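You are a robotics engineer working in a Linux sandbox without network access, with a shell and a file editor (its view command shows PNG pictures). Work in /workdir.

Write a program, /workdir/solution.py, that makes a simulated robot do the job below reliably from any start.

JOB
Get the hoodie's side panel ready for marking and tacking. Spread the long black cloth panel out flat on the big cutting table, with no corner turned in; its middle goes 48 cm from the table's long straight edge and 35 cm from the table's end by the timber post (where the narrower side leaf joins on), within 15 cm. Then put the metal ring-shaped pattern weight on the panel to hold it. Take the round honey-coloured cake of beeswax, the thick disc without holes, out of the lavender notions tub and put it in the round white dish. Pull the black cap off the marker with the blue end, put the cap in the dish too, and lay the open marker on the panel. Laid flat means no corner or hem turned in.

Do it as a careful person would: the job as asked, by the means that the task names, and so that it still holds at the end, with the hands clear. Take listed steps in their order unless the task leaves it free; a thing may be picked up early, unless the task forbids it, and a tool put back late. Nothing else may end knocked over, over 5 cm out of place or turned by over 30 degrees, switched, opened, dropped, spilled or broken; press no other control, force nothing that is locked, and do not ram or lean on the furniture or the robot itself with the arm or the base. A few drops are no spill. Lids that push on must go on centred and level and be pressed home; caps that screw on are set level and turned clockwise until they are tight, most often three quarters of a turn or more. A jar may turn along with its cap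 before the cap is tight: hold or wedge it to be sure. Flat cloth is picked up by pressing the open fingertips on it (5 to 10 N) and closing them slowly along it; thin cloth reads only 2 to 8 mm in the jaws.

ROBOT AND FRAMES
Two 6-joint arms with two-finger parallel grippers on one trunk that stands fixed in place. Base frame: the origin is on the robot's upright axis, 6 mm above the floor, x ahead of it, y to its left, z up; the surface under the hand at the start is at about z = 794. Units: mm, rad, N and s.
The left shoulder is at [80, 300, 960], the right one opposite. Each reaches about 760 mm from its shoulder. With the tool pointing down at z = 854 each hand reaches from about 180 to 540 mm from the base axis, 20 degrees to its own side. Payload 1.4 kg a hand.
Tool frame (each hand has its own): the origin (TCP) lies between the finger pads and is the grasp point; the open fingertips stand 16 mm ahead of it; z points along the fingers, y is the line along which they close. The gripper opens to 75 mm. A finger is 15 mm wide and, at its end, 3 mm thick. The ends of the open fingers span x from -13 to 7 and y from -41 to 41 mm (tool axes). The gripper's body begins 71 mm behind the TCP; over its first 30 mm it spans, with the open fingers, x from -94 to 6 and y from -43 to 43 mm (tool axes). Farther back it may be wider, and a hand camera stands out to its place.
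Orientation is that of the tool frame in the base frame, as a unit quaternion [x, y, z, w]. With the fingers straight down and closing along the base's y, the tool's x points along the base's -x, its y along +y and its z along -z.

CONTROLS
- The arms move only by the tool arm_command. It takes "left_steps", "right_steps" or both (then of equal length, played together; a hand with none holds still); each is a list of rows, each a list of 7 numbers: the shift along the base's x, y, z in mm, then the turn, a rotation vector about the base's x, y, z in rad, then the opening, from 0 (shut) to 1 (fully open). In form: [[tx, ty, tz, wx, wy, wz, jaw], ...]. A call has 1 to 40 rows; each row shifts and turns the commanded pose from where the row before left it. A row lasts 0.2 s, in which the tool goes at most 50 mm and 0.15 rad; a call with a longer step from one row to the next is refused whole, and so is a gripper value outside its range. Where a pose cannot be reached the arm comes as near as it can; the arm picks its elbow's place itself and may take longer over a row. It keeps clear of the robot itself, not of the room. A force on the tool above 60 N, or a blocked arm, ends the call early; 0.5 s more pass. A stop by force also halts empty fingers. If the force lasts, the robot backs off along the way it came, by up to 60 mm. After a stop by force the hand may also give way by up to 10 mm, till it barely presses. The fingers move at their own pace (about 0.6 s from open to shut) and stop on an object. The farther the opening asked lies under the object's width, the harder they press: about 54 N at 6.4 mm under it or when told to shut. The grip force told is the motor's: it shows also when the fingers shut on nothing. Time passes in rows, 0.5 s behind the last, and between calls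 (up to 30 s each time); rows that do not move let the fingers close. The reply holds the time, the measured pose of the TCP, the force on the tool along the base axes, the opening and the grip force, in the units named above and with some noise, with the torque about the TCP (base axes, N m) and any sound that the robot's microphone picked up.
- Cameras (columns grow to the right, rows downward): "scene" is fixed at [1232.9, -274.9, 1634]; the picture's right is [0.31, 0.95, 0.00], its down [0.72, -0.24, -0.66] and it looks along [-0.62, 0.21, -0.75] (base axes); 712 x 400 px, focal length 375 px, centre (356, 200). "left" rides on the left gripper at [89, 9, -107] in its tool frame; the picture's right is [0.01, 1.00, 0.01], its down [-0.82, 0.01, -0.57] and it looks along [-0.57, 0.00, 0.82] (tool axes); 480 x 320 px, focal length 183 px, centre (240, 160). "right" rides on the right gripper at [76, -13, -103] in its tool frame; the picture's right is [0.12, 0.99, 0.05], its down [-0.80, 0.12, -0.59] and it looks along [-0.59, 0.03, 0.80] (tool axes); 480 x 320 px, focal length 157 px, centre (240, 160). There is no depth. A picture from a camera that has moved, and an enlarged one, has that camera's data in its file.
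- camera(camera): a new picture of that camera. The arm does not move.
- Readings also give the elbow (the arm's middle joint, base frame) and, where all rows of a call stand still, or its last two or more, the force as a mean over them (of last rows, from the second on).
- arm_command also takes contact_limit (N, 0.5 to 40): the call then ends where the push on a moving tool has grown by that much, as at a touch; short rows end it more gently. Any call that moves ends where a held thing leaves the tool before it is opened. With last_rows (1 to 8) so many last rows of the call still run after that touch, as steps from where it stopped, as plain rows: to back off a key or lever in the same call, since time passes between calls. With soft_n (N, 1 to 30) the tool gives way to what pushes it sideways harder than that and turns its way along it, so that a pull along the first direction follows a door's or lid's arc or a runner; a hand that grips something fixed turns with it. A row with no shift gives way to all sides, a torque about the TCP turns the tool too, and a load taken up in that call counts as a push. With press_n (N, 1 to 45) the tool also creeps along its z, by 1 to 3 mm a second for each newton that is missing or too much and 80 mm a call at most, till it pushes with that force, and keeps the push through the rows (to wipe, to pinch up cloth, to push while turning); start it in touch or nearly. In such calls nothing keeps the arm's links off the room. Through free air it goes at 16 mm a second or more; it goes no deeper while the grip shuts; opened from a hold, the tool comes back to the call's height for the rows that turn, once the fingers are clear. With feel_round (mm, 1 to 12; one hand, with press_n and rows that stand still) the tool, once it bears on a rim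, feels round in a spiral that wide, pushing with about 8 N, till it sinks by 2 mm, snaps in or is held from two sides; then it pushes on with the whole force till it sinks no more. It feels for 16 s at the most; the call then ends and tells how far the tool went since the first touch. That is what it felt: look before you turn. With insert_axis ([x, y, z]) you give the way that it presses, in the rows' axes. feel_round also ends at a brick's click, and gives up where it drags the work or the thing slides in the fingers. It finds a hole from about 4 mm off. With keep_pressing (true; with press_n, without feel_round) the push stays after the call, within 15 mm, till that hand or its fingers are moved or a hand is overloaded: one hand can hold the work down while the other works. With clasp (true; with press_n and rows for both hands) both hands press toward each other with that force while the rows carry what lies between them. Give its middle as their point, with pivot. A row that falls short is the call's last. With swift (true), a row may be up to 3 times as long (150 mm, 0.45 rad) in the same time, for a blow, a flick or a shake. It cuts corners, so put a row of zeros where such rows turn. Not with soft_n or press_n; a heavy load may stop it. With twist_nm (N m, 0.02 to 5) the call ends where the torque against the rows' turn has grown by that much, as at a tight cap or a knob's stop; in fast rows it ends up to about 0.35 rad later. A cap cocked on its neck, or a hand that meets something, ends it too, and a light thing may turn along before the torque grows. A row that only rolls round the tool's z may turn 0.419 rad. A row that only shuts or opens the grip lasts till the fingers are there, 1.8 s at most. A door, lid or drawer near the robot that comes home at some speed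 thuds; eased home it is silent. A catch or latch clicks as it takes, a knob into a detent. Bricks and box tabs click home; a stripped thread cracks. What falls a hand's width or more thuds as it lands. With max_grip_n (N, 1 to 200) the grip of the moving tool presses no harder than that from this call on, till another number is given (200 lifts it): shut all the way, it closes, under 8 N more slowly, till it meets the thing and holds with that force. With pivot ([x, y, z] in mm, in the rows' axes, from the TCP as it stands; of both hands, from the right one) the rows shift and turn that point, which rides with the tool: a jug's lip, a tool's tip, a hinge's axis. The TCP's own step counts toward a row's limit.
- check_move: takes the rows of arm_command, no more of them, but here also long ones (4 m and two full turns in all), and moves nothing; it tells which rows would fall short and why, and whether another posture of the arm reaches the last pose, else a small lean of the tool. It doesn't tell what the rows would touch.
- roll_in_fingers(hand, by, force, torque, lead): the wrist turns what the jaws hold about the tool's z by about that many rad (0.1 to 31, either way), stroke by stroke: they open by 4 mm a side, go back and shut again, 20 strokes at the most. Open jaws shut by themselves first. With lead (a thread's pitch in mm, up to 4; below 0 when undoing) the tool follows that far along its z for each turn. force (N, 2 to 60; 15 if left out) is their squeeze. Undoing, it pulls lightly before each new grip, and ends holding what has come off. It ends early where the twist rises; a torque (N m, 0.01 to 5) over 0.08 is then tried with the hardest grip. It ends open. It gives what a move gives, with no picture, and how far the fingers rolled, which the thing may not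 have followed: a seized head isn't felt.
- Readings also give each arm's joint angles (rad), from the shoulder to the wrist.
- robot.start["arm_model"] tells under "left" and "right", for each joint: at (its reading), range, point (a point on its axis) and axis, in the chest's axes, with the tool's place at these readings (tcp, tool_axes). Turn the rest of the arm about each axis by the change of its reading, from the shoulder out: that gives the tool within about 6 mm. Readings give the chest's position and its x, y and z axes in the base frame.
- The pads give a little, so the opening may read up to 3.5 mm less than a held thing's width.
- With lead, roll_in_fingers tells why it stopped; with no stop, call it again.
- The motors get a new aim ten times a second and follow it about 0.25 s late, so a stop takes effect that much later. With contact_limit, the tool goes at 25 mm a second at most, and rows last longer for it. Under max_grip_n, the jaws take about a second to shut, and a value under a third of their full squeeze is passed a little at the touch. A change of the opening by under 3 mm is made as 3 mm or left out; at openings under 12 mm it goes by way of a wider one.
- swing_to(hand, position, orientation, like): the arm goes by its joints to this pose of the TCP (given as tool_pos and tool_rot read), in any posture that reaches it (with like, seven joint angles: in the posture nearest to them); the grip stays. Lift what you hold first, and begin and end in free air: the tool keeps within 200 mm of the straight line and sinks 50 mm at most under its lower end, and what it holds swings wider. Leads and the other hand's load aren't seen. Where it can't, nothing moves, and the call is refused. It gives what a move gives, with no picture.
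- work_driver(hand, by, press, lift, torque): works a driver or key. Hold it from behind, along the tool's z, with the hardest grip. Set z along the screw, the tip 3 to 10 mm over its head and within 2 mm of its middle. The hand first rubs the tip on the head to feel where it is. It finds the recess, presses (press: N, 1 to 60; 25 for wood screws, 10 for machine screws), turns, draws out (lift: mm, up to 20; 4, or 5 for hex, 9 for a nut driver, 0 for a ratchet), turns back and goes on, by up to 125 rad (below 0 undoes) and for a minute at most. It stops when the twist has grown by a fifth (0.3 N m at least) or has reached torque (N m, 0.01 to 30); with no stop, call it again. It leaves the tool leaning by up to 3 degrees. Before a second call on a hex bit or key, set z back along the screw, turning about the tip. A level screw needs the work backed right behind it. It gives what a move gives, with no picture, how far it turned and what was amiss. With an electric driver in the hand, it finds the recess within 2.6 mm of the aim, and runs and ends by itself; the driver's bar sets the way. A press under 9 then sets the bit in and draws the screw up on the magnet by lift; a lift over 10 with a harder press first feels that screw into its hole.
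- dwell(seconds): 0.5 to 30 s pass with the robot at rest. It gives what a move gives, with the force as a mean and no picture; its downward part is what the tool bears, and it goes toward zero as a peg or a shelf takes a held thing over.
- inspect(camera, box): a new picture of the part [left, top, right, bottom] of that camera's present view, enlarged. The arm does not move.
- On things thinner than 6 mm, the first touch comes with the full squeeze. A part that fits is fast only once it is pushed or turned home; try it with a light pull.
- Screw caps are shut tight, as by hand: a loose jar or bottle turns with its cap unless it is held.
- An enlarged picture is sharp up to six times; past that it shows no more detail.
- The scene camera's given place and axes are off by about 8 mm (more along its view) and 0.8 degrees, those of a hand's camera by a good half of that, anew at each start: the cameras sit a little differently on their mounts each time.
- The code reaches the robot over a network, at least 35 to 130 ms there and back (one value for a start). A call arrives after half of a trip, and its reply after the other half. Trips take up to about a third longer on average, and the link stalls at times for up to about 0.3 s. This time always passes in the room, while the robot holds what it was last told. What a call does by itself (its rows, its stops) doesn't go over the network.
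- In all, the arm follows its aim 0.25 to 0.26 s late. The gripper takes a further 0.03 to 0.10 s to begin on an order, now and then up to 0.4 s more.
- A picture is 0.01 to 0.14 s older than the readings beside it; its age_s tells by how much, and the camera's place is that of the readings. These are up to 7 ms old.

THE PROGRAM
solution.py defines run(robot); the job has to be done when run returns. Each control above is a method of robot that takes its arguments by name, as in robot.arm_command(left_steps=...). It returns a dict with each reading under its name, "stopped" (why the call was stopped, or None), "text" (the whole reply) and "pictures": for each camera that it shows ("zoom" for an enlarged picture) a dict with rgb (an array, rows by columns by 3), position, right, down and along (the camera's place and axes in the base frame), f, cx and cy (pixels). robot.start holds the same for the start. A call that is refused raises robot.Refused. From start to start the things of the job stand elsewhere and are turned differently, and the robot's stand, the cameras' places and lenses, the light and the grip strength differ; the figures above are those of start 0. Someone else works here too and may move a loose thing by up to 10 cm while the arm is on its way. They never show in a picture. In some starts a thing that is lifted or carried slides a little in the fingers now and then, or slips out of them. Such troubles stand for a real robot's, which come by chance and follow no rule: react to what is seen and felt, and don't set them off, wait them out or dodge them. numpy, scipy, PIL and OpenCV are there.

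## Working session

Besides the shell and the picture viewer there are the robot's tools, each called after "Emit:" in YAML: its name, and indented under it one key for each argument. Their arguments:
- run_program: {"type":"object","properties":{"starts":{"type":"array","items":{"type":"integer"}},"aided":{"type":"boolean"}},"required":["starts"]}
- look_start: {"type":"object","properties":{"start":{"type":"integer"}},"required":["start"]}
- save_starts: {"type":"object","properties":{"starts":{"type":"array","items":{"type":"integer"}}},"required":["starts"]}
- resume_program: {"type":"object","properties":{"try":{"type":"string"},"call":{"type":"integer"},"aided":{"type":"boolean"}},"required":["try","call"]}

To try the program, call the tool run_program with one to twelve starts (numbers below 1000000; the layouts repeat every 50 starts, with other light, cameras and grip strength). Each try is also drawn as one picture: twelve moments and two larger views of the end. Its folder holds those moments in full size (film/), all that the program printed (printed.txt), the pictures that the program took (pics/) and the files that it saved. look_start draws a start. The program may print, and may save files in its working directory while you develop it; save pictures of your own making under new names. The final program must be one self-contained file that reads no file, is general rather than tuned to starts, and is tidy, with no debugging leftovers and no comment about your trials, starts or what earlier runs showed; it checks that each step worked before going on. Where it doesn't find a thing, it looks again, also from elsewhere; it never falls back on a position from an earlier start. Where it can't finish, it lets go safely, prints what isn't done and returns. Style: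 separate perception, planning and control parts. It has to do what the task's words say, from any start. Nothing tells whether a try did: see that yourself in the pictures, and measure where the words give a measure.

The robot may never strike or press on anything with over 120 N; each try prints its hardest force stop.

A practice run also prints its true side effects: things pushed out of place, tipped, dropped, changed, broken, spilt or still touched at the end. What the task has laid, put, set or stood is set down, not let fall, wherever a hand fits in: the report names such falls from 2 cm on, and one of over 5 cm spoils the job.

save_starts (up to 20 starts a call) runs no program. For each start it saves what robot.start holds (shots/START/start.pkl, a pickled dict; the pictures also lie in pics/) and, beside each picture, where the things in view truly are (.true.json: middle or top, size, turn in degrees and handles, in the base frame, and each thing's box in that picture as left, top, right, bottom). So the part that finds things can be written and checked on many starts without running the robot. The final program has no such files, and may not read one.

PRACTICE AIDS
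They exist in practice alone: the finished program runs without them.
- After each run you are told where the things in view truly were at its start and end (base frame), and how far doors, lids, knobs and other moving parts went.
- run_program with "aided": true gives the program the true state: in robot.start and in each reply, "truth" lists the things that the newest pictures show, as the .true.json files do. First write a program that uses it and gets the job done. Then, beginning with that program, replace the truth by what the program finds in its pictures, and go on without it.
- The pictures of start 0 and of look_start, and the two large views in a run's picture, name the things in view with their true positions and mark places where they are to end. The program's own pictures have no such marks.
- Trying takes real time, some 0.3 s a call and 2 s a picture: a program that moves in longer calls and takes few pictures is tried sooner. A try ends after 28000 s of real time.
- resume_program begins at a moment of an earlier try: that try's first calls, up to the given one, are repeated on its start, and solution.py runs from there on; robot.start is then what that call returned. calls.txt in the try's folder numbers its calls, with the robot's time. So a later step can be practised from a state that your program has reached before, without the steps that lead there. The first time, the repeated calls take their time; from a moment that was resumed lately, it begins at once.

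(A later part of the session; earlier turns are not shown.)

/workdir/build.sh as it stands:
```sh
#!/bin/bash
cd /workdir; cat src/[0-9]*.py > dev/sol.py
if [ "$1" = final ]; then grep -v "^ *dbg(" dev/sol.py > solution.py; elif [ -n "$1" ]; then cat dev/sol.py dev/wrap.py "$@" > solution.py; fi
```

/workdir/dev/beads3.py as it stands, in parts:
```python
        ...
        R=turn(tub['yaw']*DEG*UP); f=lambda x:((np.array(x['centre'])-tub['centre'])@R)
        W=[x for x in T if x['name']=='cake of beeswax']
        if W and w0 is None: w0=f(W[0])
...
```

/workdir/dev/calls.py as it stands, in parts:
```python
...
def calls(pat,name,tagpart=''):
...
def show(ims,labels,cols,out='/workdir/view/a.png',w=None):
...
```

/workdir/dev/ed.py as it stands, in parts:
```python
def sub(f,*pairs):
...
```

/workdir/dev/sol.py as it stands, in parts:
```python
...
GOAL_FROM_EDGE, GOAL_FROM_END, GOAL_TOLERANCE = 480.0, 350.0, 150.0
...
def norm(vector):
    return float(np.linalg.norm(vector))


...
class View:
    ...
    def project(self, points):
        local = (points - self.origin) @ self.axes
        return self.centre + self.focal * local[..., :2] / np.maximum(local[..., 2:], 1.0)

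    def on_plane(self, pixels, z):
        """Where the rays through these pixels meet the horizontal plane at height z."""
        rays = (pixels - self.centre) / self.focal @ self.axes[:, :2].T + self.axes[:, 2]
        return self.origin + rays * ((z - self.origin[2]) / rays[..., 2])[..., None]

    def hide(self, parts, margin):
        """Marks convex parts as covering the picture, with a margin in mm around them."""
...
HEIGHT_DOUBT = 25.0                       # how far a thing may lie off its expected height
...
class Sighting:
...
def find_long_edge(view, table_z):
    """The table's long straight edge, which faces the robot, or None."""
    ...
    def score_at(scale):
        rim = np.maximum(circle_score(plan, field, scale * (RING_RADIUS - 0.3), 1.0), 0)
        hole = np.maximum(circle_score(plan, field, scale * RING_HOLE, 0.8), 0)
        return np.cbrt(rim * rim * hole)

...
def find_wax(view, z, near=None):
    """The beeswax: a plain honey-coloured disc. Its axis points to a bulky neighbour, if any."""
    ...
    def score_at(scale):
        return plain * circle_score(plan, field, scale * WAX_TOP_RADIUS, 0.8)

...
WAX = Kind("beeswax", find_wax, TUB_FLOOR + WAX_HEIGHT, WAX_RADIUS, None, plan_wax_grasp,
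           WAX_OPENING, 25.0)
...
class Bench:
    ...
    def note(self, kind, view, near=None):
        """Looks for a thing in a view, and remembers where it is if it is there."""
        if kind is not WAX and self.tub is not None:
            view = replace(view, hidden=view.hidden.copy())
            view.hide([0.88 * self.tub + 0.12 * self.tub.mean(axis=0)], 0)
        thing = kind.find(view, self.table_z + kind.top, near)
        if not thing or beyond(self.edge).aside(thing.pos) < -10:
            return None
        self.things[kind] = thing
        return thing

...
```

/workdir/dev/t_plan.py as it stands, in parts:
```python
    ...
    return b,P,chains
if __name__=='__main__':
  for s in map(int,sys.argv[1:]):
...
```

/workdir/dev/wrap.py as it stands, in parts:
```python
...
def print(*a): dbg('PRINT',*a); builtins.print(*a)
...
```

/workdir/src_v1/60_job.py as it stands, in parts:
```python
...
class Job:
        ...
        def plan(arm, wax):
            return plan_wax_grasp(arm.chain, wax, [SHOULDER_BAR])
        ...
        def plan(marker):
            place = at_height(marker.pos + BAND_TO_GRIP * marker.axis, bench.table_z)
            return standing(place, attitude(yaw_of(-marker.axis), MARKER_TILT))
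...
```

```bash
cd /workdir; ./build.sh final; ls runs/037_start202; grep -n -i "wax" runs/037_start202/trace.txt | cut -c1-220 | head -30; cat dev/calls.py; grep -n "def find_wax" -A62 src/30_find.py; grep -n "def plan_pose" -A28 src/40_plan.py
```

```text
calls.pkl
calls.txt
film
film.png
log.pkl
pics
printed.txt
solution.py
trace.txt
82:[78] find_wax Sighting(pos=array([198.4,  76.2, 813.2]), axis=None, up=None)
83:[79] find_wax Sighting(pos=array([198.3,  76.6, 813.2]), axis=None, up=None)
84:[80] find_wax Sighting(pos=array([198.5,  76.3, 813.2]), axis=None, up=None)
85:[81] find_wax Sighting(pos=array([198.5,  76.7, 813.2]), axis=None, up=None)
86:[81] PRINT putting the beeswax in the dish: the beeswax is out of reach
94:[90] find_wax None
95:[91] find_wax Sighting(pos=array([426. ,  83.1, 813.2]), axis=array([0.8, 0.6, 0. ]), up=None)
96:[91] in dish beeswax [ 56.  145.6 -18. ]
97:[92] t=135 l n=23 [ 250.6  479.5 1000.3] lag [ 0.6 -0.5  0.3] [-0.1  0.4  0.3] F [3.6 1.2 2.4] T [0.2 0.6 0.6] o 74.9 travel<park<take_with_any<fetch<move_wax<attempt
98:[93] find_wax Sighting(pos=array([425.9,  83. , 813.2]), axis=array([0.8, 0.6, 0. ]), up=None)
99:[94] t=141 r n=27 [406.   72.2 902.1] lag [-0.8  3.1  7.8] [ 0.6 -0.3  0.4] F [3.9 3.9 2.9] T [-0.3  1.1  0.8] o 54.0 travel<close_in<take<take_with_any<fetch<move_wax<
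101:[95] find_wax Sighting(pos=array([429. ,  77. , 817.4]), axis=array([0.9, 0.4, 0. ]), up=array([0., 0., 1.]))
104:[97] find_wax Sighting(pos=array([435.3,  83.4, 812.5]), axis=array([0.9, 0.4, 0. ]), up=array([0. , 0.1, 1. ]))
111:[104] t=152 r n=2 [435.   86.6 834.8] lag [13.6 14.  25.7] [ 3.5 -3.7 -0.2] F [1.4 1.7 3.9] T [ 0.3 -0.6 -0.4] o 13.3 push<make_room<take<take_with_any<fetch<move_wax<a
122:[114] find_wax Sighting(pos=array([435.3,  84. , 816.8]), axis=array([0.9, 0.4, 0. ]), up=array([0., 0., 1.]))
125:[116] find_wax Sighting(pos=array([437. ,  85.1, 815. ]), axis=array([0.9, 0.4, 0. ]), up=array([0., 0., 1.]))
135:[126] t=180 r n=1 [435.3  87.4 819.4] lag [ 6.5  9.3 17.3] [ 2.  -1.5  0.3] F [1.7 1.6 2.9] T [-0.2  0.8  0.5] o 45.6 open_to<take<take_with_any<fetch<move_wax<attempt
136:[127] t=180 r n=1 [435.5  87.2 819. ] lag [ 6.7  9.1 21.9] [ 2.4 -1.8  0.3] F [-3.5 -3.8  4.4] T [ 0.9 -0.5  0.1] o 45.6 line<sink<take<take_with_any<fetch<move_wax<attemp
137:[128] t=181 r n=1 [436.2  88.9 819. ] lag [ 7.5 10.6 26.9] [ 2.7 -2.   0.3] F [-4.8 -4.8  5.7] T [1.6 0.2 0.2] o 45.6 line<sink<take<take_with_any<fetch<move_wax<attemp
138:[129] t=182 r n=1 [436.1  89.  819.4] lag [ 7.4 10.7 21.3] [ 2.7 -2.   0.3] F [-4.2 -5.5  4.1] T [1.  0.9 0.2] o 45.6 line<ease<take<take_with_any<fetch<move_wax<attemp
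139:[130] t=184 r n=4 [436.7  89.3 819.4] lag [ 8.  11.  21.3] [ 2.6 -1.9  0.2] F [-1.8 -0.8  4.8] T [0.3 0.  0.6] o 42.9 grip<take<take_with_any<fetch<move_wax<attempt
140:[131] t=185 r n=5 [435.2  88.  823.5] lag [-1.5 -1.3 -3.9] [-0.5  0.5  0.1] F [-2.4 -3.  -1.6] T [ 0.4 -0.4 -0.3] o 42.9 lift_off<take<take_with_any<fetch<move_wax<attempt
142:[133] t=187 r n=3 [426.1  79.2 855.6] lag [ 2.2 -0.3 -6.4] [-0.4  0.7  0.1] F [7.  7.5 0.2] T [-0.3  0.2  0.4] o 42.9 line<move<take<take_with_any<fetch<move_wax<attemp
143:[134] t=188 r n=3 [411.9  72.4 878.7] lag [ 0.5 -1.8 -9.1] [-0.7  1.   0.4] F [ 1.2  0.9 -1.3] T [ 0.2 -0.2  0.3] o 42.9 line<move<take<take_with_any<fetch<move_wax<attemp
144:[135] t=192 r n=13 [368.8 -67.9 881.6] lag [-0.4  1.4 -2.5] [-0.8  0.6 -0.3] F [ 2.8  3.6 -0.1] T [-0.5  0.5 -0.3] o 42.9 travel<put_in_dish<move_wax<attempt
146:[137] t=194 r n=4 [376.8 -66.6 845.9] lag [0.7 1.8 3.8] [ 0.1 -0.3 -0.1] F [3.2 3.2 0.5] T [-1.   0.1 -0.1] o 42.9 line<move<touch_down<set_down<put_in_dish<move_wax
147:[138] t=195 r n=4 [375.7 -66.3 827.2] lag [0.6 2.5 3.3] [ 0.2 -0.3  0.2] F [-3.6 -3.   1.2] T [ 0.2 -0.5  0. ] o 42.9 line<move<touch_down<set_down<put_in_dish<move_wax
148:[139] t=196 r n=1 [375.9 -66.4 823.9] lag [0.8 2.9 5. ] [ 0.2 -0.1  0.3] F [ 1.  -0.1  0.9] T [-0.4  0.7 -0.2] o 42.9 line<sink<touch_down<set_down<put_in_dish<move_wax
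149:[140] t=197 r n=1 [377.5 -65.7 820.9] lag [2.6 4.  7. ] [ 0.5 -0.5  0.5] F [-1.   0.1  2.5] T [ 0.   0.6 -0.1] o 42.9 line<sink<touch_down<set_down<put_in_dish<move_wax
150:[141] t=198 r n=1 [379.9 -63.5 820.5] lag [ 6.2  7.1 11.6] [ 1.3 -1.5  0.2] F [-0.4 -0.4  4.7] T [0.  1.  0.2] o 42.9 line<sink<touch_down<set_down<put_in_dish<move_wax
import sys,pickle,glob,numpy as np,cv2
sys.path.insert(0,'/workdir/dev')
import sol
from sol import *
sol.dbg=lambda *a:None
np.set_printoptions(precision=1,suppress=True,linewidth=200)
def calls(pat,name,tagpart=''):
    for d in sorted(glob.glob('/workdir/runs/'+pat)):
        try: C=pickle.load(open(d+'/calls.pkl','rb')); L=pickle.load(open(d+'/log.pkl','rb'))
        except Exception: continue
        T={}; j=0
        for i,n,v,a in C:
            while j<=i:
                for x in L[j][1].get('truth') or []: T[x['name']]=x
                j+=1
            if n==name and tagpart in L[i][0]:
                v=View(**v); v.rgb=v.rgb.astype(np.float32)
                yield d.split('/')[-1].replace('_start','/')+f':{i}',v,a,dict(T),(L[i][0],next(L[k][1] for k in range(i,-1,-1) if 'right_tool_rot' in L[k][1]))
def show(ims,labels,cols,out='/workdir/view/a.png',w=None):
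    from PIL import Image
    o=[]
    for im,l in zip(ims,labels):
        im=np.clip(im,0,255).astype(np.uint8)
        if w: im=cv2.resize(im,(w,int(w*im.shape[0]/im.shape[1])),interpolation=cv2.INTER_AREA if w<im.shape[1] else cv2.INTER_CUBIC)
        im=im.copy(); cv2.putText(im,l,(3,12),0,0.4,(255,0,0),1); o.append(im)
    h=max(i.shape[0] for i in o); W=max(i.shape[1] for i in o); o=[np.pad(i,((0,h-i.shape[0]),(0,W-i.shape[1]),(0,0))) for i in o]
    while len(o)%cols: o.append(np.zeros_like(o[0]))
    Image.fromarray(np.vstack([np.hstack(o[i:i+cols]) for i in range(0,len(o),cols)])).save(out)
320:def find_wax(view, z, near=None):
321-    """The beeswax: a plain honey-coloured disc. Its axis points to a bulky neighbour, if any."""
322-    plan = plan_for(view, z, near)
323-    grey = plan.smooth(plan.grey, 0.6)
324-    holes = grey < 0.72 * cv2.morphologyEx(grey, cv2.MORPH_CLOSE, plan.disc(6))
325-    plain = (plan.share(honey_mask(plan), WAX_RADIUS - 5) > 0.8) & (plan.share(holes, 9) < 0.03)
326-    field = plan.edge_field()
327-
328-    def score_at(scale):
329-        return plain * circle_score(plan, field, scale * WAX_TOP_RADIUS, 0.8)
330-
331-    wax = best_circle(view, plan, score_at, 0.4)
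332-    if wax:
333-        body = np.vstack([radius * COMPASS - depth * UP for radius, depth in WAX_PROFILE])
334-        hull = cv2.convexHull(view.project(wax.pos + body).astype(np.float32), returnPoints=False)
335-        wax.pos = view.on_plane(view.project(wax.pos), wax.pos[2] - 2)  # its side adds to the disc
336-        wax = refined(view, wax, [body[hull[:, 0]]], [12, 12, 7], 4 * DEG)
337-        around = np.arange(32, 56, 4)[:, None, None] * COMPASS
338-        points = view.on_plane(view.project(wax.pos), z) + around
339-        bulk = plan.morph(plan.seen & (plan.tint(RED, BLUE) > -0.12), cv2.MORPH_OPEN, 10)
340-        toward = plan.sample(bulk, points).mean(axis=0) @ COMPASS / len(COMPASS)
341-        wax.axis = unit(toward) if norm(toward) > 0.08 else None
342-    return wax
343-
344-
345-def find_marker(view, z, near=None):
346-    """The lying marker with the blue end: a blue band with a white barrel running from it."""
347-    plan = plan_for(view, z, near, 200.0)
348-    blue = plan.seen & (plan.tint(BLUE, RED) > 0.3) & (plan.tint(BLUE, GREEN) > 0.17)
349-    blue &= (plan.rgb[..., BLUE] > 0.3) & ~plan.morph(tub_mask(plan), cv2.MORPH_DILATE, 8)
350-    field, blueness = plan.edge_field(), plan.tint(BLUE, RED) - 0.25
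351-    yaws = np.arange(0, 360, 1.0) * DEG
352-    axes = np.array([heading(yaw) for yaw in yaws])
353-
354-    def strip(layer, band, start, end, aside=0.0):
355-        """The layer's mean along a stretch of the marker, for each way that it might point."""
356-        points = band + np.linspace(start, end, 16)[:, None, None] * axes
357-        return plan.sample(layer, points + aside * np.cross(UP, axes)).mean(axis=0)
358-
359-    best_score, best = 0.35, None
360-    for blob in plan.blobs(blue, 40)[:12]:
361-        if plan.area(blob) > 700:
362-            continue
363-        band = np.average(plan.points[blob], axis=0, weights=blueness[blob])
364-        sides = np.mean([np.max([-strip(field.real, band, 12, 80, side * aside) * np.cos(2 * yaws)
365-                                 - strip(field.imag, band, 12, 80, side * aside) * np.sin(2 * yaws)
366-                                 for aside in (7, 8.5, 10)], axis=0) for side in (-1, 1)], axis=0)
367-        white = strip((plan.grey > 0.35) | ~plan.seen, band, 15, 78)
368-        cap = np.mean([strip(black_mask(plan), band, BAND_TO_CAP + 6, BAND_TO_CAP + 28, aside)
369-                       for aside in (-7, -4, 0, 4, 7)], axis=0)
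370-        beside = np.mean([strip(black_mask(plan), band, BAND_TO_CAP, BAND_TO_CAP + 20, aside)
371-                          for aside in (-16, -13, 13, 16)], axis=0)
372-        breadth = 3.5 * np.std(plan.points[blob] @ np.cross(UP, axes).T, axis=0)
373-        score = (sides + 0.7 * np.maximum(cap - beside, 0)) * (white > 0.85)
374-        score *= np.minimum(breadth / 12, 1) ** 2     # the tip is blue too, but narrow
375-        score = ndimage.gaussian_filter1d(score, 1.0, mode="wrap")
376-        way = score.argmax()
377-        if score[way] > best_score:
378-            best_score = score[way]
379-            best = Sighting(band, axes[way])
380-    return best
381-
382-
86:def plan_pose(chain, poses, opening, obstacles):
87-    """Of (cost, pose) pairs, a cheap pose that is within reach and leaves the hand room."""
88-    hand = hand_points(opening)
89-    return best_of((min(clearance(pose.carry(hand), obstacles), 25) - cost, pose)
90-                   for cost, pose in poses if chain.reaches(pose, pose.shifted(20 * UP)))
91-
92-
93-# ---- Moving the panel
94-
95-def strain(spines):
96-    """How near a strip of cloth comes to buckling, as the length that is as hard to push ahead.
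97-
98-    `spines` holds, stage by stage, its middle line from the fingers out to one of its ends.
99-    """
100-    drags, levers = np.diff(spines, axis=0), (spines - spines[:, :1])[1:]
101-    drags /= np.linalg.norm(drags, axis=2, keepdims=True) + 1e-6
102-    length = norm(levers[0, -1])
103-    push = (drags.mean(axis=1) * levers[:, -1]).sum(axis=1)
104-    bend = np.cross(levers, drags)[..., 2].mean(axis=1) * length
105-    return (push + 2 * abs(bend) / PANEL_WIDTH).max()
106-
107-
108-def plan_slide(chain, panel, goal, ahead, obstacles):
109-    """Hand poses that slide the panel toward the goal without it buckling or meeting a thing.
110-
111-    The fingers press on it so far `ahead` of its middle. It may be turned on the way, and its
112-    near end should stay within easy reach.
113-    """
114-    hand, lengthwise = hand_points(SLIDE_OPENING), heading(panel.yaw)
```

```bash
cd /workdir/dev; cat sol.py | head -20; python3 - <<'E'
from calls import *
ims=[];labs=[]
for lab,v,a,T,_ in calls('037_start202','find_wax'):
    w=find_wax(v,*a); print(lab,a,w)
    im=(np.clip(v.rgb,0,1.2)**0.8*220).astype(np.uint8).copy() if v.rgb.max()<5 else v.rgb.astype(np.uint8).copy()
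    if w:
        u=v.project(w.pos); cv2.circle(im,(int(u[0]),int(u[1])),30,(255,0,0),1)
    ims.append(im);labs.append(lab)
    if len(ims)>=6: break
show([ims[i] for i in (0,1,4,5)],[labs[i] for i in (0,1,4,5)],2)
E
cd ..; grep -n "def honey_mask" -A12 src/*.py; grep -n "def best_circle" -A22 src/*.py; grep -n "def circle_score" -A18 src/*.py;  sed -n 75,97p runs/037_start202/trace.txt | cut -c1-200
```

```text
"""Gets a hoodie's side panel ready for marking and tacking, with a two-armed robot.

The panel is slid flat to its place and weighted with the ring, the beeswax goes into the dish,
and the marker is uncapped: its cap goes into the dish, the open marker onto the panel.

Parts: geometry and robot model, perception, planning, control, and the job itself.
Lengths are in mm, angles in rad and forces in N, all in the robot's base frame.
"""
import itertools
from contextlib import suppress
from dataclasses import dataclass, replace
from typing import Callable, NamedTuple

import cv2
import numpy as np
from scipy import ndimage
from scipy.optimize import least_squares
from scipy.spatial.transform import Rotation

DEG = np.pi / 180
037/202:78 [np.float64(815.2062117007804), None] Sighting(pos=array([198.4,  76.2, 813.2]), axis=None, up=None)
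037/202:79 [np.float64(815.2062117007804), array([198.4,  76.2, 813.2])] Sighting(pos=array([198.3,  76.6, 813.2]), axis=None, up=None)
037/202:80 [np.float64(815.2062117007804), array([198.3,  76.6, 813.2])] Sighting(pos=array([198.5,  76.3, 813.2]), axis=None, up=None)
037/202:81 [np.float64(815.2062117007804), array([198.5,  76.3, 813.2])] Sighting(pos=array([198.5,  76.7, 813.2]), axis=None, up=None)
037/202:90 [np.float64(815.2062117007804), array([198.5,  76.7, 813.2])] None
037/202:91 [np.float64(815.2062117007804), None] Sighting(pos=array([426. ,  83.1, 813.2]), axis=array([0.8, 0.6, 0. ]), up=None)
src/30_find.py:66:def honey_mask(plan):
src/30_find.py-67-    warm, yellow = plan.tint(RED, GREEN), plan.tint(GREEN, BLUE)
src/30_find.py-68-    return plan.seen & (warm + yellow > 0.2) & (yellow > 0.09) & (warm > 0) & (warm < 0.4)
src/30_find.py-69-
src/30_find.py-70-
src/30_find.py-71-def cap_mask(plan):
src/30_find.py-72-    """Deep black cells, unlike a shadow or the dark side of the beeswax."""
src/30_find.py-73-    deep = plan.seen & (plan.grey < 0.33) & ~plan.morph(honey_mask(plan), cv2.MORPH_OPEN, 4)
src/30_find.py-74-    return plan.morph(deep, cv2.MORPH_CLOSE, 3)
src/30_find.py-75-
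src/30_find.py-76-
src/30_find.py-77-def tub_mask(plan):
src/30_find.py-78-    """The cells that the lavender tub covers. Black cloth is bluish too, but dark all over."""
src/30_find.py:227:def best_circle(view, plan, score_at, least):
src/30_find.py-228-    """The best round thing in a plan, or None if its score is under `least`.
src/30_find.py-229-
src/30_find.py-230-    A thing that looks too large is nearer than the plan's height, so a close view also tells
src/30_find.py-231-    how high it lies. `score_at` gives the scores of all cells for an apparent scale.
src/30_find.py-232-    """
src/30_find.py-233-    steps = int(np.clip(HEIGHT_DOUBT / (view.origin[2] - plan.corner[2]), 0, 0.25) / 0.02) + 1
src/30_find.py-234-    scales = np.exp(0.02 * np.arange(-steps, steps + 1))
src/30_find.py-235-    scores = np.array([score_at(scale) for scale in scales])
src/30_find.py-236-    if scores.max() < least:
src/30_find.py-237-        return None
src/30_find.py-238-    cell = np.unravel_index(scores.argmax(), scores.shape)[1:]
src/30_find.py-239-    close = np.linalg.norm(plan.points - plan.points[cell], axis=2) < 5
src/30_find.py-240-    weights = np.maximum(scores[:, close] - 0.8 * scores.max(), 0) ** 2
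src/30_find.py-241-    place = np.average(plan.points[close], axis=0, weights=weights.sum(axis=0))
src/30_find.py-242-    scale = np.average(scales, weights=weights.sum(axis=1)) if steps > 6 else 1.0
src/30_find.py-243-    return Sighting(view.origin + (place - view.origin) / scale)
src/30_find.py-244-
src/30_find.py-245-
src/30_find.py-246-def fit_outlines(view, guess, outlines, doubt, lean):
src/30_find.py-247-    """Sights a thing near a guess in a close view, by its outlines about that point; or None.
src/30_find.py-248-
src/30_find.py-249-    The hand is some degrees off its readings, so the thing may seem to lean. Many places and
src/30_find.py:217:def circle_score(plan, field, radius, slack):
src/30_find.py-218-    """For each cell, how fully a circle of this radius around it is drawn by edges (0 to 1)."""
src/30_find.py-219-    half = int((radius + 3 * slack) / plan.step) + 1
src/30_find.py-220-    rows, columns = np.mgrid[-half:half + 1, -half:half + 1] * plan.step
src/30_find.py-221-    weight = np.exp(-0.5 * ((np.hypot(rows, columns) - radius) / slack) ** 2)
src/30_find.py-222-    kernel = weight / weight.sum() * np.exp(2j * np.arctan2(columns, rows))
src/30_find.py-223-    return sum(cv2.filter2D(part(field).astype(np.float32), -1, part(kernel).astype(np.float32),
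src/30_find.py-224-                            borderType=cv2.BORDER_CONSTANT) for part in (np.real, np.imag))
src/30_find.py-225-
src/30_find.py-226-
src/30_find.py-227-def best_circle(view, plan, score_at, least):
src/30_find.py-228-    """The best round thing in a plan, or None if its score is under `least`.
src/30_find.py-229-
src/30_find.py-230-    A thing that looks too large is nearer than the plan's height, so a close view also tells
src/30_find.py-231-    how high it lies. `score_at` gives the scores of all cells for an apparent scale.
src/30_find.py-232-    """
src/30_find.py-233-    steps = int(np.clip(HEIGHT_DOUBT / (view.origin[2] - plan.corner[2]), 0, 0.25) / 0.02) + 1
src/30_find.py-234-    scales = np.exp(0.02 * np.arange(-steps, steps + 1))
src/30_find.py-235-    scores = np.array([score_at(scale) for scale in scales])
[72] t=102 r n=1 [ 639.9 -187.   816. ] lag [7.5 1.4 9.7] [ 0.5 -2.  -0. ] F [-2.4 -1.   1.4] T [ 0.5 -1.   0.3] o 70.7 open_to<set_down<put_on_panel<weight_panel<attempt
[73] t=104 r n=4 [ 638.8 -187.6  819.5] lag [-1.1 -0.6 -4.5] [-0.1  0.5 -0.2] F [-4.3 -1.  -2.9] T [-0.2 -0.9 -0.3] o 70.7 lift_off<set_down<put_on_panel<weight_panel<attemp
[74] t=105 r n=4 [ 639.2 -187.4  853.5] lag [ -1.8  -1.  -12. ] [-0.1  1.4 -0. ] F [-2.1 -0.4 -2.2] T [ 0.1 -0.8 -0.4] o 70.7 line<move<lift_off<set_down<put_on_panel<weight_pa
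[75] t=110 r n=22 [ 170.2 -601.2  999.5] lag [ 0.2 -1.2 -0.5] [0.  0.2 0.1] F [ 1.  -3.   1.9] T [-0.8  0.1 -0.1] o 70.7 travel<park<is_laid<is_on_panel<attempt
[76] find_ring Sighting(pos=array([ 633.9, -179.1,  803.2]), axis=None, up=None)
[77] find_panel (array([ 617. , -207.6,  796.2]), 40, 342, 35876)
[77] on panel ring weight [-48.3]
[78] find_wax Sighting(pos=array([198.4,  76.2, 813.2]), axis=None, up=None)
[79] find_wax Sighting(pos=array([198.3,  76.6, 813.2]), axis=None, up=None)
[80] find_wax Sighting(pos=array([198.5,  76.3, 813.2]), axis=None, up=None)
[81] find_wax Sighting(pos=array([198.5,  76.7, 813.2]), axis=None, up=None)
[81] PRINT putting the beeswax in the dish: the beeswax is out of reach
[83] find_dish Sighting(pos=array([370.9, -55.1, 831.2]), axis=None, up=None)
[84] find_dish Sighting(pos=array([370.9, -55.1, 831.2]), axis=None, up=None)
[85] t=119 r n=22 [ 329.8 -108.3  963. ] lag [-0.2  1.7  2.8] [ 0.4 -0.   0.1] F [-1.4 -1.6 -0.6] T [0.4 0.1 0.6] o 70.7 travel<lookouts<look_into_dish<is_in_dish<attempt
[86] find_dish Sighting(pos=array([364.9, -57.1, 831.2]), axis=None, up=None)
[87] t=124 r n=22 [ 169.1 -600.4  995. ] lag [-0.9 -0.4 -5. ] [0.8 0.6 0. ] F [-1.4  2.5 -3.8] T [-0.8  0.1  0.4] o 70.7 travel<park<lookouts<look_into_dish<is_in_dish<att
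[88] t=129 l n=23 [343.5 -18.5 963.6] lag [-0.7  2.4  3.4] [-0.5 -0.1 -0.2] F [-5.   5.4 -2.8] T [-0.4  0.  -0.5] o 74.9 travel<lookouts<look_into_dish<is_in_dish<attempt
[89] find_dish Sighting(pos=array([370.1, -62.5, 831.2]), axis=None, up=None)
[90] find_wax None
[91] find_wax Sighting(pos=array([426. ,  83.1, 813.2]), axis=array([0.8, 0.6, 0. ]), up=None)
[91] in dish beeswax [ 56.  145.6 -18. ]
[92] t=135 l n=23 [ 250.6  479.5 1000.3] lag [ 0.6 -0.5  0.3] [-0.1  0.4  0.3] F [3.6 1.2 2.4] T [0.2 0.6 0.6] o 74.9 travel<park<take_with_any<fetch<move_wax<attempt
```

View /workdir/view/a.png

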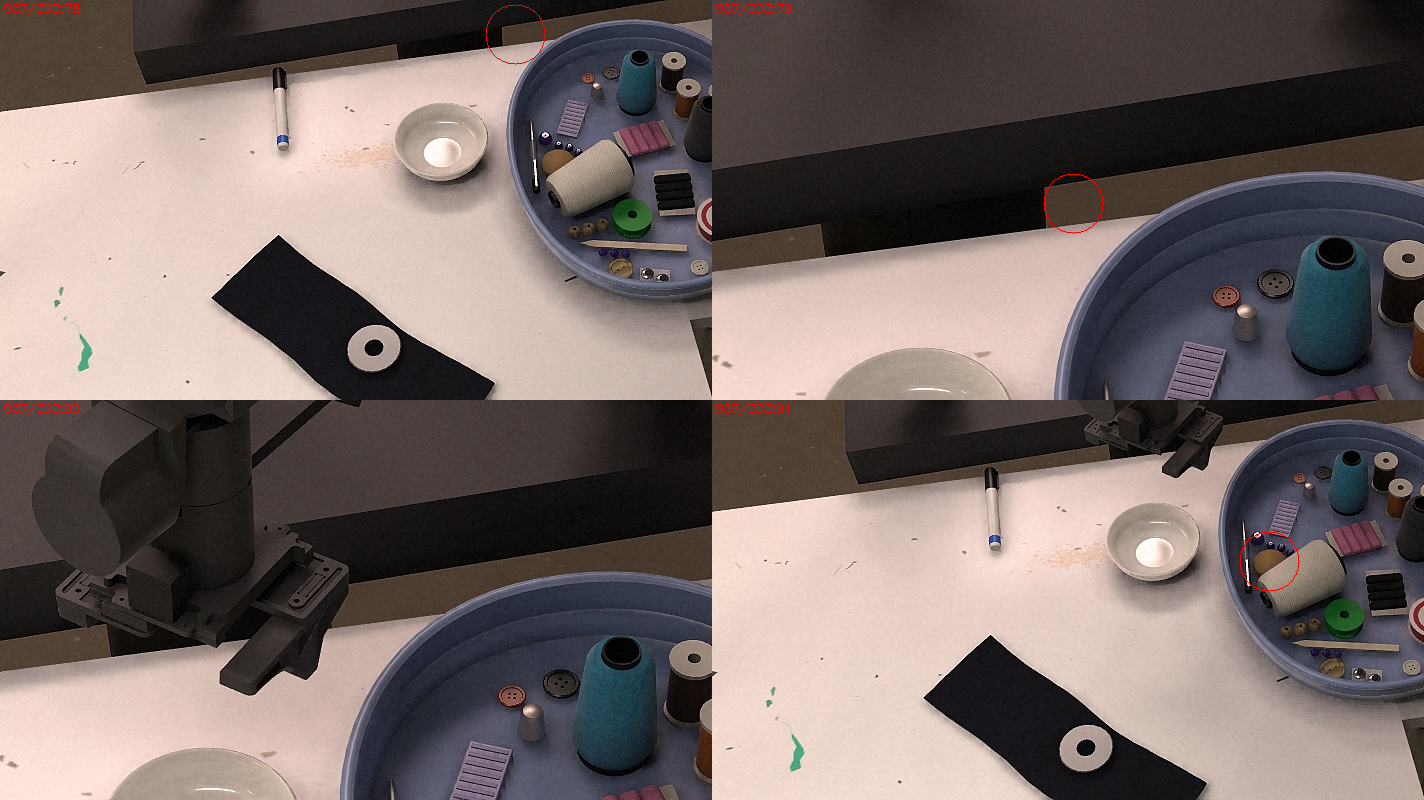

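```bash
cd /workdir; cat src/20_view.py | sed -n 1,135p; grep -n "def plan_for" -A14 src/*.py; grep -n "^def beyond" -A10 src/*.py; grep -n "^class Edge" -A24 src/*.py; grep -n "^def find_tub" -A24 src/*.py; grep -n "^class Obstacle" -A24 src/*.py
```

```text
# ======================================================================================
# Perception: cameras and plan views
# ======================================================================================

@dataclass
class View:
    """A picture with its camera; `hidden` marks the pixels that the robot itself covers."""
    rgb: np.ndarray
    origin: np.ndarray
    axes: np.ndarray                      # columns: right, down, along
    focal: float
    centre: np.ndarray
    hidden: np.ndarray

    @classmethod
    def of(cls, picture):
        rgb = np.asarray(picture["rgb"], np.float32)
        axes = np.column_stack([picture[key] for key in ("right", "down", "along")])
        return cls(rgb, np.array(picture["position"], float), axes, picture["f"],
                   np.array([picture["cx"], picture["cy"]]) - 0.5,
                   np.zeros(rgb.shape[:2], np.uint8))

    def moved(self, pivot, rotation, shift):
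        """The same picture, with its camera turned about a pivot and shifted."""
        return replace(self, origin=pivot + rotation @ (self.origin - pivot) + shift,
                       axes=rotation @ self.axes)

    def depth(self, points):
        return (points - self.origin) @ self.axes[:, 2]

    def project(self, points):
        local = (points - self.origin) @ self.axes
        return self.centre + self.focal * local[..., :2] / np.maximum(local[..., 2:], 1.0)

    def on_plane(self, pixels, z):
        """Where the rays through these pixels meet the horizontal plane at height z."""
        rays = (pixels - self.centre) / self.focal @ self.axes[:, :2].T + self.axes[:, 2]
        return self.origin + rays * ((z - self.origin[2]) / rays[..., 2])[..., None]

    def hide(self, parts, margin):
        """Marks convex parts as covering the picture, with a margin in mm around them."""
        for part in parts:
            ahead = part[self.depth(part) > 8]
            if len(ahead) >= 3:
                outline = cv2.convexHull(self.project(ahead).astype(np.int32))
                pad = margin * self.focal / self.depth(ahead).max()
                cv2.fillConvexPoly(self.hidden, outline, 1)
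                cv2.polylines(self.hidden, [outline], True, 1, int(min(2 * pad + 1, 200)))


class Plan:
    """A view redrawn from straight above; it is true to scale for things at its height.

    Rows run along the heading `yaw`, columns to the left of it. Colours are relative to the
    table's white.
    """

    def __init__(self, view, middle, half_size, step, yaw=0.0):
        self.step = step
        self.axes = np.array([heading(yaw), heading(yaw + np.pi / 2)])
        half_size = np.broadcast_to(half_size, 2)
        self.corner = np.asarray(middle, float) - half_size @ self.axes
        self.points = self.world(np.stack(np.indices((2 * half_size / step).astype(int) + 1), -1))
        pixels = np.clip(view.project(self.points), -9, 9999).astype(np.float32)
        blur = 0.35 * step * view.focal / max(norm(middle - view.origin), 1.0)
        rgb = cv2.remap(cv2.GaussianBlur(view.rgb, (0, 0), blur), pixels, None, cv2.INTER_LINEAR,
                        borderMode=cv2.BORDER_REPLICATE)
        covered = cv2.remap(view.hidden, pixels, None, cv2.INTER_NEAREST, borderValue=1)
        self.seen = (covered == 0) & (view.depth(self.points) > 10)
        sample = rgb[self.seen] if self.seen.any() else rgb.reshape(-1, 3)
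        paleness = sample.min(axis=1)
        white = np.median(sample[paleness >= np.percentile(paleness, 75)], axis=0)
        self.rgb = (rgb + 4) / (white + 4)
        self.grey = self.rgb.mean(axis=2)

    def world(self, cells):
        return self.corner + self.step * np.asarray(cells, float) @ self.axes

    def cells(self, points):
        return (points - self.corner) @ self.axes.T / self.step

    def sample(self, layer, points):
        """A layer's values under points in the base frame."""
        cells = np.moveaxis(self.cells(np.atleast_2d(points)), -1, 0)
        return ndimage.map_coordinates(np.asarray(layer, float), cells, order=1, mode="nearest")

    def fill(self, points):
        """The cells within the convex outline of points in the base frame."""
        mask = np.zeros(self.seen.shape, np.uint8)
        corners = self.cells(points)[:, ::-1].round().astype(np.int32)
        return cv2.fillConvexPoly(mask, cv2.convexHull(corners), 1) > 0

    def smooth(self, layer, size):
        return cv2.GaussianBlur(layer.astype(np.float32), (0, 0), size / self.step)

    def disc(self, radius):
        width = 2 * int(round(radius / self.step)) + 1
        return cv2.getStructuringElement(cv2.MORPH_ELLIPSE, (width, width))

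    def share(self, mask, radius):
        """For each cell, how much of a disc around it the mask covers."""
        disc = self.disc(radius).astype(np.float32)
        return cv2.filter2D(mask.astype(np.float32), -1, disc / disc.sum())

    def morph(self, mask, operation, radius):
        return cv2.morphologyEx(mask.astype(np.uint8), operation, self.disc(radius)) > 0

    def tint(self, first, second):
        """The log ratio of two colour channels, damped in the dark."""
        rgb = self.smooth(self.rgb, 1.0) + 0.03
        return np.log(rgb[..., first] / rgb[..., second])

    def area(self, mask):
        return mask.sum() * self.step ** 2

    def blobs(self, mask, least_area):
        """The mask's connected parts of at least this area, the largest first."""
        count, labels, stats, _ = cv2.connectedComponentsWithStats(mask.astype(np.uint8))
        areas = stats[:, cv2.CC_STAT_AREA] * self.step ** 2
        return [labels == i for i in sorted(range(1, count), key=lambda i: -areas[i])
                if areas[i] >= least_area]

    def outline(self, mask):
        contours, _ = cv2.findContours(mask.astype(np.uint8), cv2.RETR_EXTERNAL,
                                       cv2.CHAIN_APPROX_NONE)
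        return self.world(max(contours, key=len)[:, 0, ::-1])

    def edge_field(self):
        """Edges as complex numbers: twice the angle of their normal, and a strength up to 1.

        Whether an edge runs from dark to bright or the other way makes no difference.
        """
        image = self.smooth(np.log(self.rgb + 0.1), max(0.8, 0.6 * self.step))
        along, across = np.gradient(image, self.step, axis=(0, 1))
src/30_find.py:55:def plan_for(view, z, near=None, reach=140.0):
src/30_find.py-56-    """A plan at height z: of the whole work area, or a finer one around a place."""
src/30_find.py-57-    if near is None:
src/30_find.py-58-        return Plan(view, at_height(WORK_MIDDLE, z), WORK_HALF_SIZE, 2.0)
src/30_find.py-59-    return Plan(view, at_height(near, z), reach, 1.0)
src/30_find.py-60-
src/30_find.py-61-
src/30_find.py-62-def black_mask(plan):
src/30_find.py-63-    return plan.seen & (plan.smooth(plan.grey, plan.step / 2) < 0.42)
src/30_find.py-64-
src/30_find.py-65-
src/30_find.py-66-def honey_mask(plan):
src/30_find.py-67-    warm, yellow = plan.tint(RED, GREEN), plan.tint(GREEN, BLUE)
src/30_find.py-68-    return plan.seen & (warm + yellow > 0.2) & (yellow > 0.09) & (warm > 0) & (warm < 0.4)
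src/30_find.py-69-
src/40_plan.py:35:def beyond(edge):
src/40_plan.py-36-    """What lies off the table's edge, as an obstacle to all that should bear on the table."""
src/40_plan.py-37-    corners = box((-500, 0), (-1000, 1000), (0,)) @ turn(yaw_of(edge.inward) * UP).T
src/40_plan.py-38-    return Obstacle(edge.point + corners, 0, edge.point[2])
src/40_plan.py-39-
src/40_plan.py-40-
src/40_plan.py-41-def clearance(points, obstacles):
src/40_plan.py-42-    return min((obstacle.gap(points) for obstacle in obstacles), default=40.0)
src/40_plan.py-43-
src/40_plan.py-44-
src/40_plan.py-45-def room_beside(points, obstacles):
src/30_find.py:12:class Edge:
src/30_find.py-13-    """The table's long straight edge: a point on it and the way into the table."""
src/30_find.py-14-    point: np.ndarray
src/30_find.py-15-    inward: np.ndarray
src/30_find.py-16-
src/30_find.py-17-    def goal(self, end):
src/30_find.py-18-        """Where the panel's middle belongs, given a point on the table's end."""
src/30_find.py-19-        along = np.cross(UP, self.inward)
src/30_find.py-20-        return (self.point + GOAL_FROM_EDGE * self.inward
src/30_find.py-21-                + ((end - self.point) @ along - GOAL_FROM_END) * along)
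src/30_find.py-22-
src/30_find.py-23-
src/30_find.py-24-@dataclass
src/30_find.py-25-class Panel:
src/30_find.py-26-    middle: np.ndarray
src/30_find.py-27-    yaw: float                            # of the long side, pointing away from the robot
src/30_find.py-28-    length: float
src/30_find.py-29-    area: float
src/30_find.py-30-    outline: np.ndarray
src/30_find.py-31-
src/30_find.py-32-    def moved(self, middle, yaw):
src/30_find.py-33-        outline = middle + (self.outline - self.middle) @ turn((yaw - self.yaw) * UP).T
src/30_find.py-34-        return replace(self, middle=middle, yaw=yaw, outline=outline)
src/30_find.py-35-
src/30_find.py-36-    def shortfall(self, spread):
src/30_find.py:90:def find_tub(view, table_z):
src/30_find.py-91-    """The outline of the tub's rim, or None."""
src/30_find.py-92-    plan = Plan(view, at_height(WORK_MIDDLE, table_z + TUB_HEIGHT), WORK_HALF_SIZE, 3.0)
src/30_find.py-93-    mask = tub_mask(plan)
src/30_find.py-94-    return plan.outline(mask) if plan.area(mask) > 90000 else None
src/30_find.py-95-
src/30_find.py-96-
src/30_find.py-97-def find_long_edge(view, table_z):
src/30_find.py-98-    """The table's long straight edge, which faces the robot, or None."""
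src/30_find.py-99-    plan = Plan(view, np.array([260, -100, table_z]), (220, 600), 2.0)
src/30_find.py-100-    grey = plan.smooth(plan.rgb.min(axis=2), 2.0)
src/30_find.py-101-    usable = plan.morph(plan.seen & ~tub_mask(plan), cv2.MORPH_ERODE, 8)
src/30_find.py-102-    rise = np.gradient(grey, axis=0) * usable * (np.roll(grey, -4, axis=0) > 0.5)
src/30_find.py-103-    crest = (rise > 0.04) & (rise == ndimage.maximum_filter1d(rise, 9, axis=0))
src/30_find.py-104-    crest[[0, -1]] = False
src/30_find.py-105-    rows, columns = np.nonzero(crest)
src/30_find.py-106-    if len(rows) < 100:
src/30_find.py-107-        return None
src/30_find.py-108-    before, top, after = (rise[rows + k, columns] for k in (-1, 0, 1))
src/30_find.py-109-    rows = rows + 0.5 * (before - after) / (before - 2 * top + after - 1e-9)
src/30_find.py-110-    points = plan.world(np.column_stack([rows, columns]))
src/30_find.py-111-    best = np.zeros(len(points), bool)
src/30_find.py-112-    for yaw in np.arange(-20, 20, 0.4) * DEG:
src/30_find.py-113-        offsets = points @ heading(yaw)
src/30_find.py-114-        counts = np.bincount(((offsets - offsets.min()) / 3).astype(int))
src/40_plan.py:17:class Obstacle:
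src/40_plan.py-18-    """An upright convex prism around some points, grown by a radius, up to a height."""
src/40_plan.py-19-
src/40_plan.py-20-    def __init__(self, points, radius=0.0, top=0.0):
src/40_plan.py-21-        lie = cv2.minAreaRect(points[:, :2].astype(np.float32))[2] * DEG
src/40_plan.py-22-        self.normals = turn(lie * UP) @ COMPASS.T
src/40_plan.py-23-        self.support = (points @ self.normals).max(axis=0) + radius
src/40_plan.py-24-        self.top = top
src/40_plan.py-25-
src/40_plan.py-26-    def aside(self, points):
src/40_plan.py-27-        """How far points lie outside its ground plan; negative inside."""
src/40_plan.py-28-        return (points @ self.normals - self.support).max(axis=-1)
src/40_plan.py-29-
src/40_plan.py-30-    def gap(self, points):
src/40_plan.py-31-        low = points[points[:, 2] < self.top + 40]
src/40_plan.py-32-        return np.maximum(self.aside(low), low[:, 2] - self.top).min(initial=40.0)
src/40_plan.py-33-
src/40_plan.py-34-
src/40_plan.py-35-def beyond(edge):
src/40_plan.py-36-    """What lies off the table's edge, as an obstacle to all that should bear on the table."""
src/40_plan.py-37-    corners = box((-500, 0), (-1000, 1000), (0,)) @ turn(yaw_of(edge.inward) * UP).T
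src/40_plan.py-38-    return Obstacle(edge.point + corners, 0, edge.point[2])
src/40_plan.py-39-
src/40_plan.py-40-
src/40_plan.py-41-def clearance(points, obstacles):
```

```bash
cd /workdir; python3 - <<'E'
import sys; sys.path.insert(0,'dev')
from ed import sub
sub('30',("""                + ((end - self.point) @ along - GOAL_FROM_END) * along)
""","""                + ((end - self.point) @ along - GOAL_FROM_END) * along)

    def floor_in(self, view):
        \"\"\"The pixels of a view that look past the edge.\"\"\"
        pixels = np.stack(np.indices(view.hidden.shape)[::-1], axis=-1)
        return (view.on_plane(pixels, self.point[2]) - self.point) @ self.inward < 0
"""))
sub('60',("""        if kind is not WAX and self.tub is not None:
            view = replace(view, hidden=view.hidden.copy())
            view.hide(""","""        view = replace(view, hidden=view.hidden.copy())
        if kind is WAX:                               # the floor has much the same colour
            view.hidden |= self.edge.floor_in(view)
        else:                                         # the notions would pass for anything
            view.hide("""))
E
cat build.sh; ./build.sh dev/none.py; ls -la dev/sol.py; sed -n 135,150p src/20_view.py; ls runs/*/calls.pkl | wc -l; ls shots | wc -l
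```

```text
#!/bin/bash
cd /workdir; cat src/[0-9]*.py > dev/sol.py
if [ "$1" = final ]; then grep -v "^ *dbg(" dev/sol.py > solution.py; elif [ -n "$1" ]; then cat dev/sol.py dev/wrap.py "$@" > solution.py; fi
-rw-r--r-- 1 agent agent 97917 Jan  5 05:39 dev/sol.py
        along, across = np.gradient(image, self.step, axis=(0, 1))
        field = ((along + 1j * across) ** 2).mean(axis=2)
        power = (along ** 2 + across ** 2).mean(axis=2)
        clear = self.morph(self.seen, cv2.MORPH_ERODE, 2 * self.step)
        noise = 6 * np.percentile(power[clear], 30) if clear.any() else 1.0
        return clear * field / (power + noise + 0.006 ** 2)

159
40
```

```bash
cd /workdir/dev; cat > rival.py <<'E'
from calls import *
import multiprocessing as mp
def one(d):
    pat=d.split('/')[-1]; out=[]
    edge=None
    for lab,v,a,T,_ in calls(pat,'find_long_edge'):
        edge=find_long_edge(v,*a) or edge
    if edge is None: return out
    for lab,v,a,T,(tag,r) in calls(pat,'find_wax'):
        if 'cake of beeswax' not in T: continue
        if a[1] is not None and 'close_in' not in tag: continue
        true=np.array(T['cake of beeswax'].get('middle'))
        res=[]
        for hide in (0,1):
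            w=replace(v,hidden=v.hidden.copy())
            if hide: w.hidden|=edge.floor_in(w)
            info={}
            def bc(view,plan,score_at,least,orig=BC):
                steps = int(np.clip(HEIGHT_DOUBT / (view.origin[2] - plan.corner[2]), 0, 0.25) / 0.02) + 1
                s=np.max([score_at(k) for k in np.exp(0.02*np.arange(-steps,steps+1))],axis=0)
                far=np.linalg.norm((plan.points-true)[...,:2],axis=2)>40
                info['true']=(s*~far).max(); info['rival']=(s*far).max(); info['at']=plan.points.reshape(-1,3)[(s*far).argmax()]
                return None
            sol.best_circle=bc
            sol.find_wax(w,*a)
            res.append(info)
        out.append((lab,a[1] is None,res))
    return out
BC=sol.best_circle
if __name__=='__main__':
    ds=[d.rsplit('/',1)[0] for d in sorted(glob.glob('/workdir/runs/*/calls.pkl'))][-110:]
    with mp.Pool(6) as p: R=[x for o in p.map(one,ds) for x in o]
    pickle.dump(R,open('/tmp/rival.pkl','wb'))
    for scene in (True,False):
        S=[r for r in R if r[1]==scene]; print('scene' if scene else 'hand',len(S))
        for h in (0,1):
            print(' hide',h,'true pct',np.percentile([r[2][h]['true'] for r in S],[0,2,5,10,50]).round(2).tolist())
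            for r in sorted(S,key=lambda r:-r[2][h]['rival'])[:7]: print('   ',r[0],round(r[2][h]['true'],2),round(r[2][h]['rival'],2),r[2][h]['at'])
E
nproc; time python3 rival.py
```

```text
2
scene 0Traceback (most recent call last):
  File "/workdir/dev/rival.py", line 37, in <module>
    print(' hide',h,'true pct',np.percentile([r[2][h]['true'] for r in S],[0,2,5,10,50]).round(2).tolist())
                               ~~~~~~~~~~~~~^^^^^^^^^^^^^^^^^^^^^^^^^^^^^^^^^^^^^^^^^^^^
    return _quantile_unchecked(
        a, q, axis, out, overwrite_input, method, keepdims, weights)
    return _ureduce(a,
                    func=_quantile_ureduce_func,
    ...<5 lines>...
                    overwrite_input=overwrite_input,
                    method=method)
    r = func(a, **kwargs)
    result = _quantile(arr,
                       quantiles=q,
    ...<2 lines>...
                       out=out,
                       weights=wgt)
    slices_having_nans = np.isnan(arr[-1, ...])
                                  ~~~^^^^^^^^^
IndexError: index -1 is out of bounds for axis 0 with size 0

real	0m4.058s
user	0m2.424s
sys	0m4.286s
```

```bash
cd /workdir/dev; cat wrap.py | head -70; grep -n "edge" ../runs/037_start202/trace.txt | cut -c1-200 | head; grep -n "edge" ../runs/030*/trace.txt | cut -c1-200 | head -3
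```

```text
# ---- dev wrapper
import pickle, builtins, time, traceback
np.set_printoptions(precision=1,suppress=True,linewidth=200)
LOG=[];TRUTH={};_out=open('trace.txt','w')
def dbg(*a): builtins.print(f'[{len(LOG)-1}]',*a,file=_out,flush=True)
def print(*a): dbg('PRINT',*a); builtins.print(*a)
def caller():
    return '<'.join(f.name for f in traceback.extract_stack()[-9:-2][::-1] if f.name not in('command','play','call','run','main','<module>','<lambda>'))
class Spy:
    def __init__(s,r): s._r=r; s.start=r.start; s.Refused=r.Refused; s.note('start',r.start,{})
    def note(s,tag,rep,kw):
        LOG.append((tag,dict(rep,kw=kw)))
        for x in rep.get('truth') or []: TRUTH[x['name']]=x
    def __getattr__(s,n):
        f=getattr(s._r,n)
        def call(**kw):
            rep=f(**kw); s.note(caller(),rep,kw)
            if n=='arm_command':
                ex=[l for l in rep['text'].split('\n') if not l.startswith(('t:','left_','right_','chest','right joints','left joints','stops so'))]
                if ex: dbg('TEXT',ex)
            return rep
        return call
_play=Arm.play
def play(self,poses,**o):
    try: _play(self,poses,**o)
    finally: dbg(f"t={self.rig.readings['t']:.0f} {self.name[0]} n={len(poses or [])}",self.pose.pos,'lag',self.pose.pos-self.aim.pos,turn_of(self.pose.rot@self.aim.rot.T)/DEG,'F',self.reading('wrist_force'),'T',self.reading('torque')*10,'o',self.opening,caller()[:50])
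Arm.play=play
def _spyfind(name):
    f=globals()[name]
    def g(view,*a,**k):
        r=f(view,*a,**k); d=r
        if isinstance(r,Panel): d=(r.middle,round(r.yaw/DEG),round(r.length),round(r.area))
        elif isinstance(r,np.ndarray) and r.ndim>1: d=r.mean(0)
        dbg(name,d); view=view[-1] if isinstance(view,list) else view; CALLS.append((len(LOG)-1,name,replace(view,rgb=view.rgb.astype(np.uint8)).__dict__,[x.__dict__ if isinstance(x,(Panel,Edge)) else x for x in a])); return r
    globals()[name]=g
CALLS=[]
for _n in [n for n in list(globals()) if n in('find_ring','find_dish','find_wax','find_marker','find_cap','find_panel','match_panel','find_table','find_table_end','find_camera_shift','find_tub')]: _spyfind(_n)
for _k in ('RING','WAX','DISH','MARKER','CAP'): globals()[_k]=globals()[_k]._replace(find=globals()[globals()[_k].find.__name__])
def DEVSHOT(job): job.rig.robot.camera(camera='left')
_run=globals().get('run')
def run(robot):
    try: (globals().get('main') or _run)(Spy(robot))
    except Exception:
        dbg(traceback.format_exc()); print("CRASH",traceback.format_exc()[-160:])
    finally: pickle.dump(LOG,open('log.pkl','wb')); pickle.dump(CALLS,open('calls.pkl','wb'))
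def cloth():
    c=TRUTH['black side panel']; return c['centre'],c['lies_open'],c['top_z']
```

```bash
cd /workdir/dev; sed -i "s/calls(pat,'find_long_edge')/calls(pat,'find_tub')/; s/mp.Pool(6)/mp.Pool(2)/; s/\[-110:\]/[-90:]/" rival.py; time timeout 560 python3 rival.py
```

```text
multiprocessing.pool.RemoteTraceback: 
"""
Traceback (most recent call last):
  File "/workdir/dev/rival.py", line 25, in one
    sol.find_wax(w,*a)
    ~~~~~~~~~~~~^^^^^^
  File "/workdir/dev/sol.py", line 762, in find_wax
    wax = best_circle(view, plan, score_at, 0.4)
  File "/workdir/dev/rival.py", line 21, in bc
    far=np.linalg.norm((plan.points-true)[...,:2],axis=2)>40
                        ~~~~~~~~~~~^~~~~
TypeError: unsupported operand type(s) for -: 'float' and 'NoneType'
"""

The above exception was the direct cause of the following exception:

Traceback (most recent call last):
  File "/workdir/dev/rival.py", line 32, in <module>
    with mp.Pool(2) as p: R=[x for o in p.map(one,ds) for x in o]
                                        ~~~~~^^^^^^^^
TypeError: unsupported operand type(s) for -: 'float' and 'NoneType'

real	0m1.863s
user	0m2.411s
sys	0m0.787s
```

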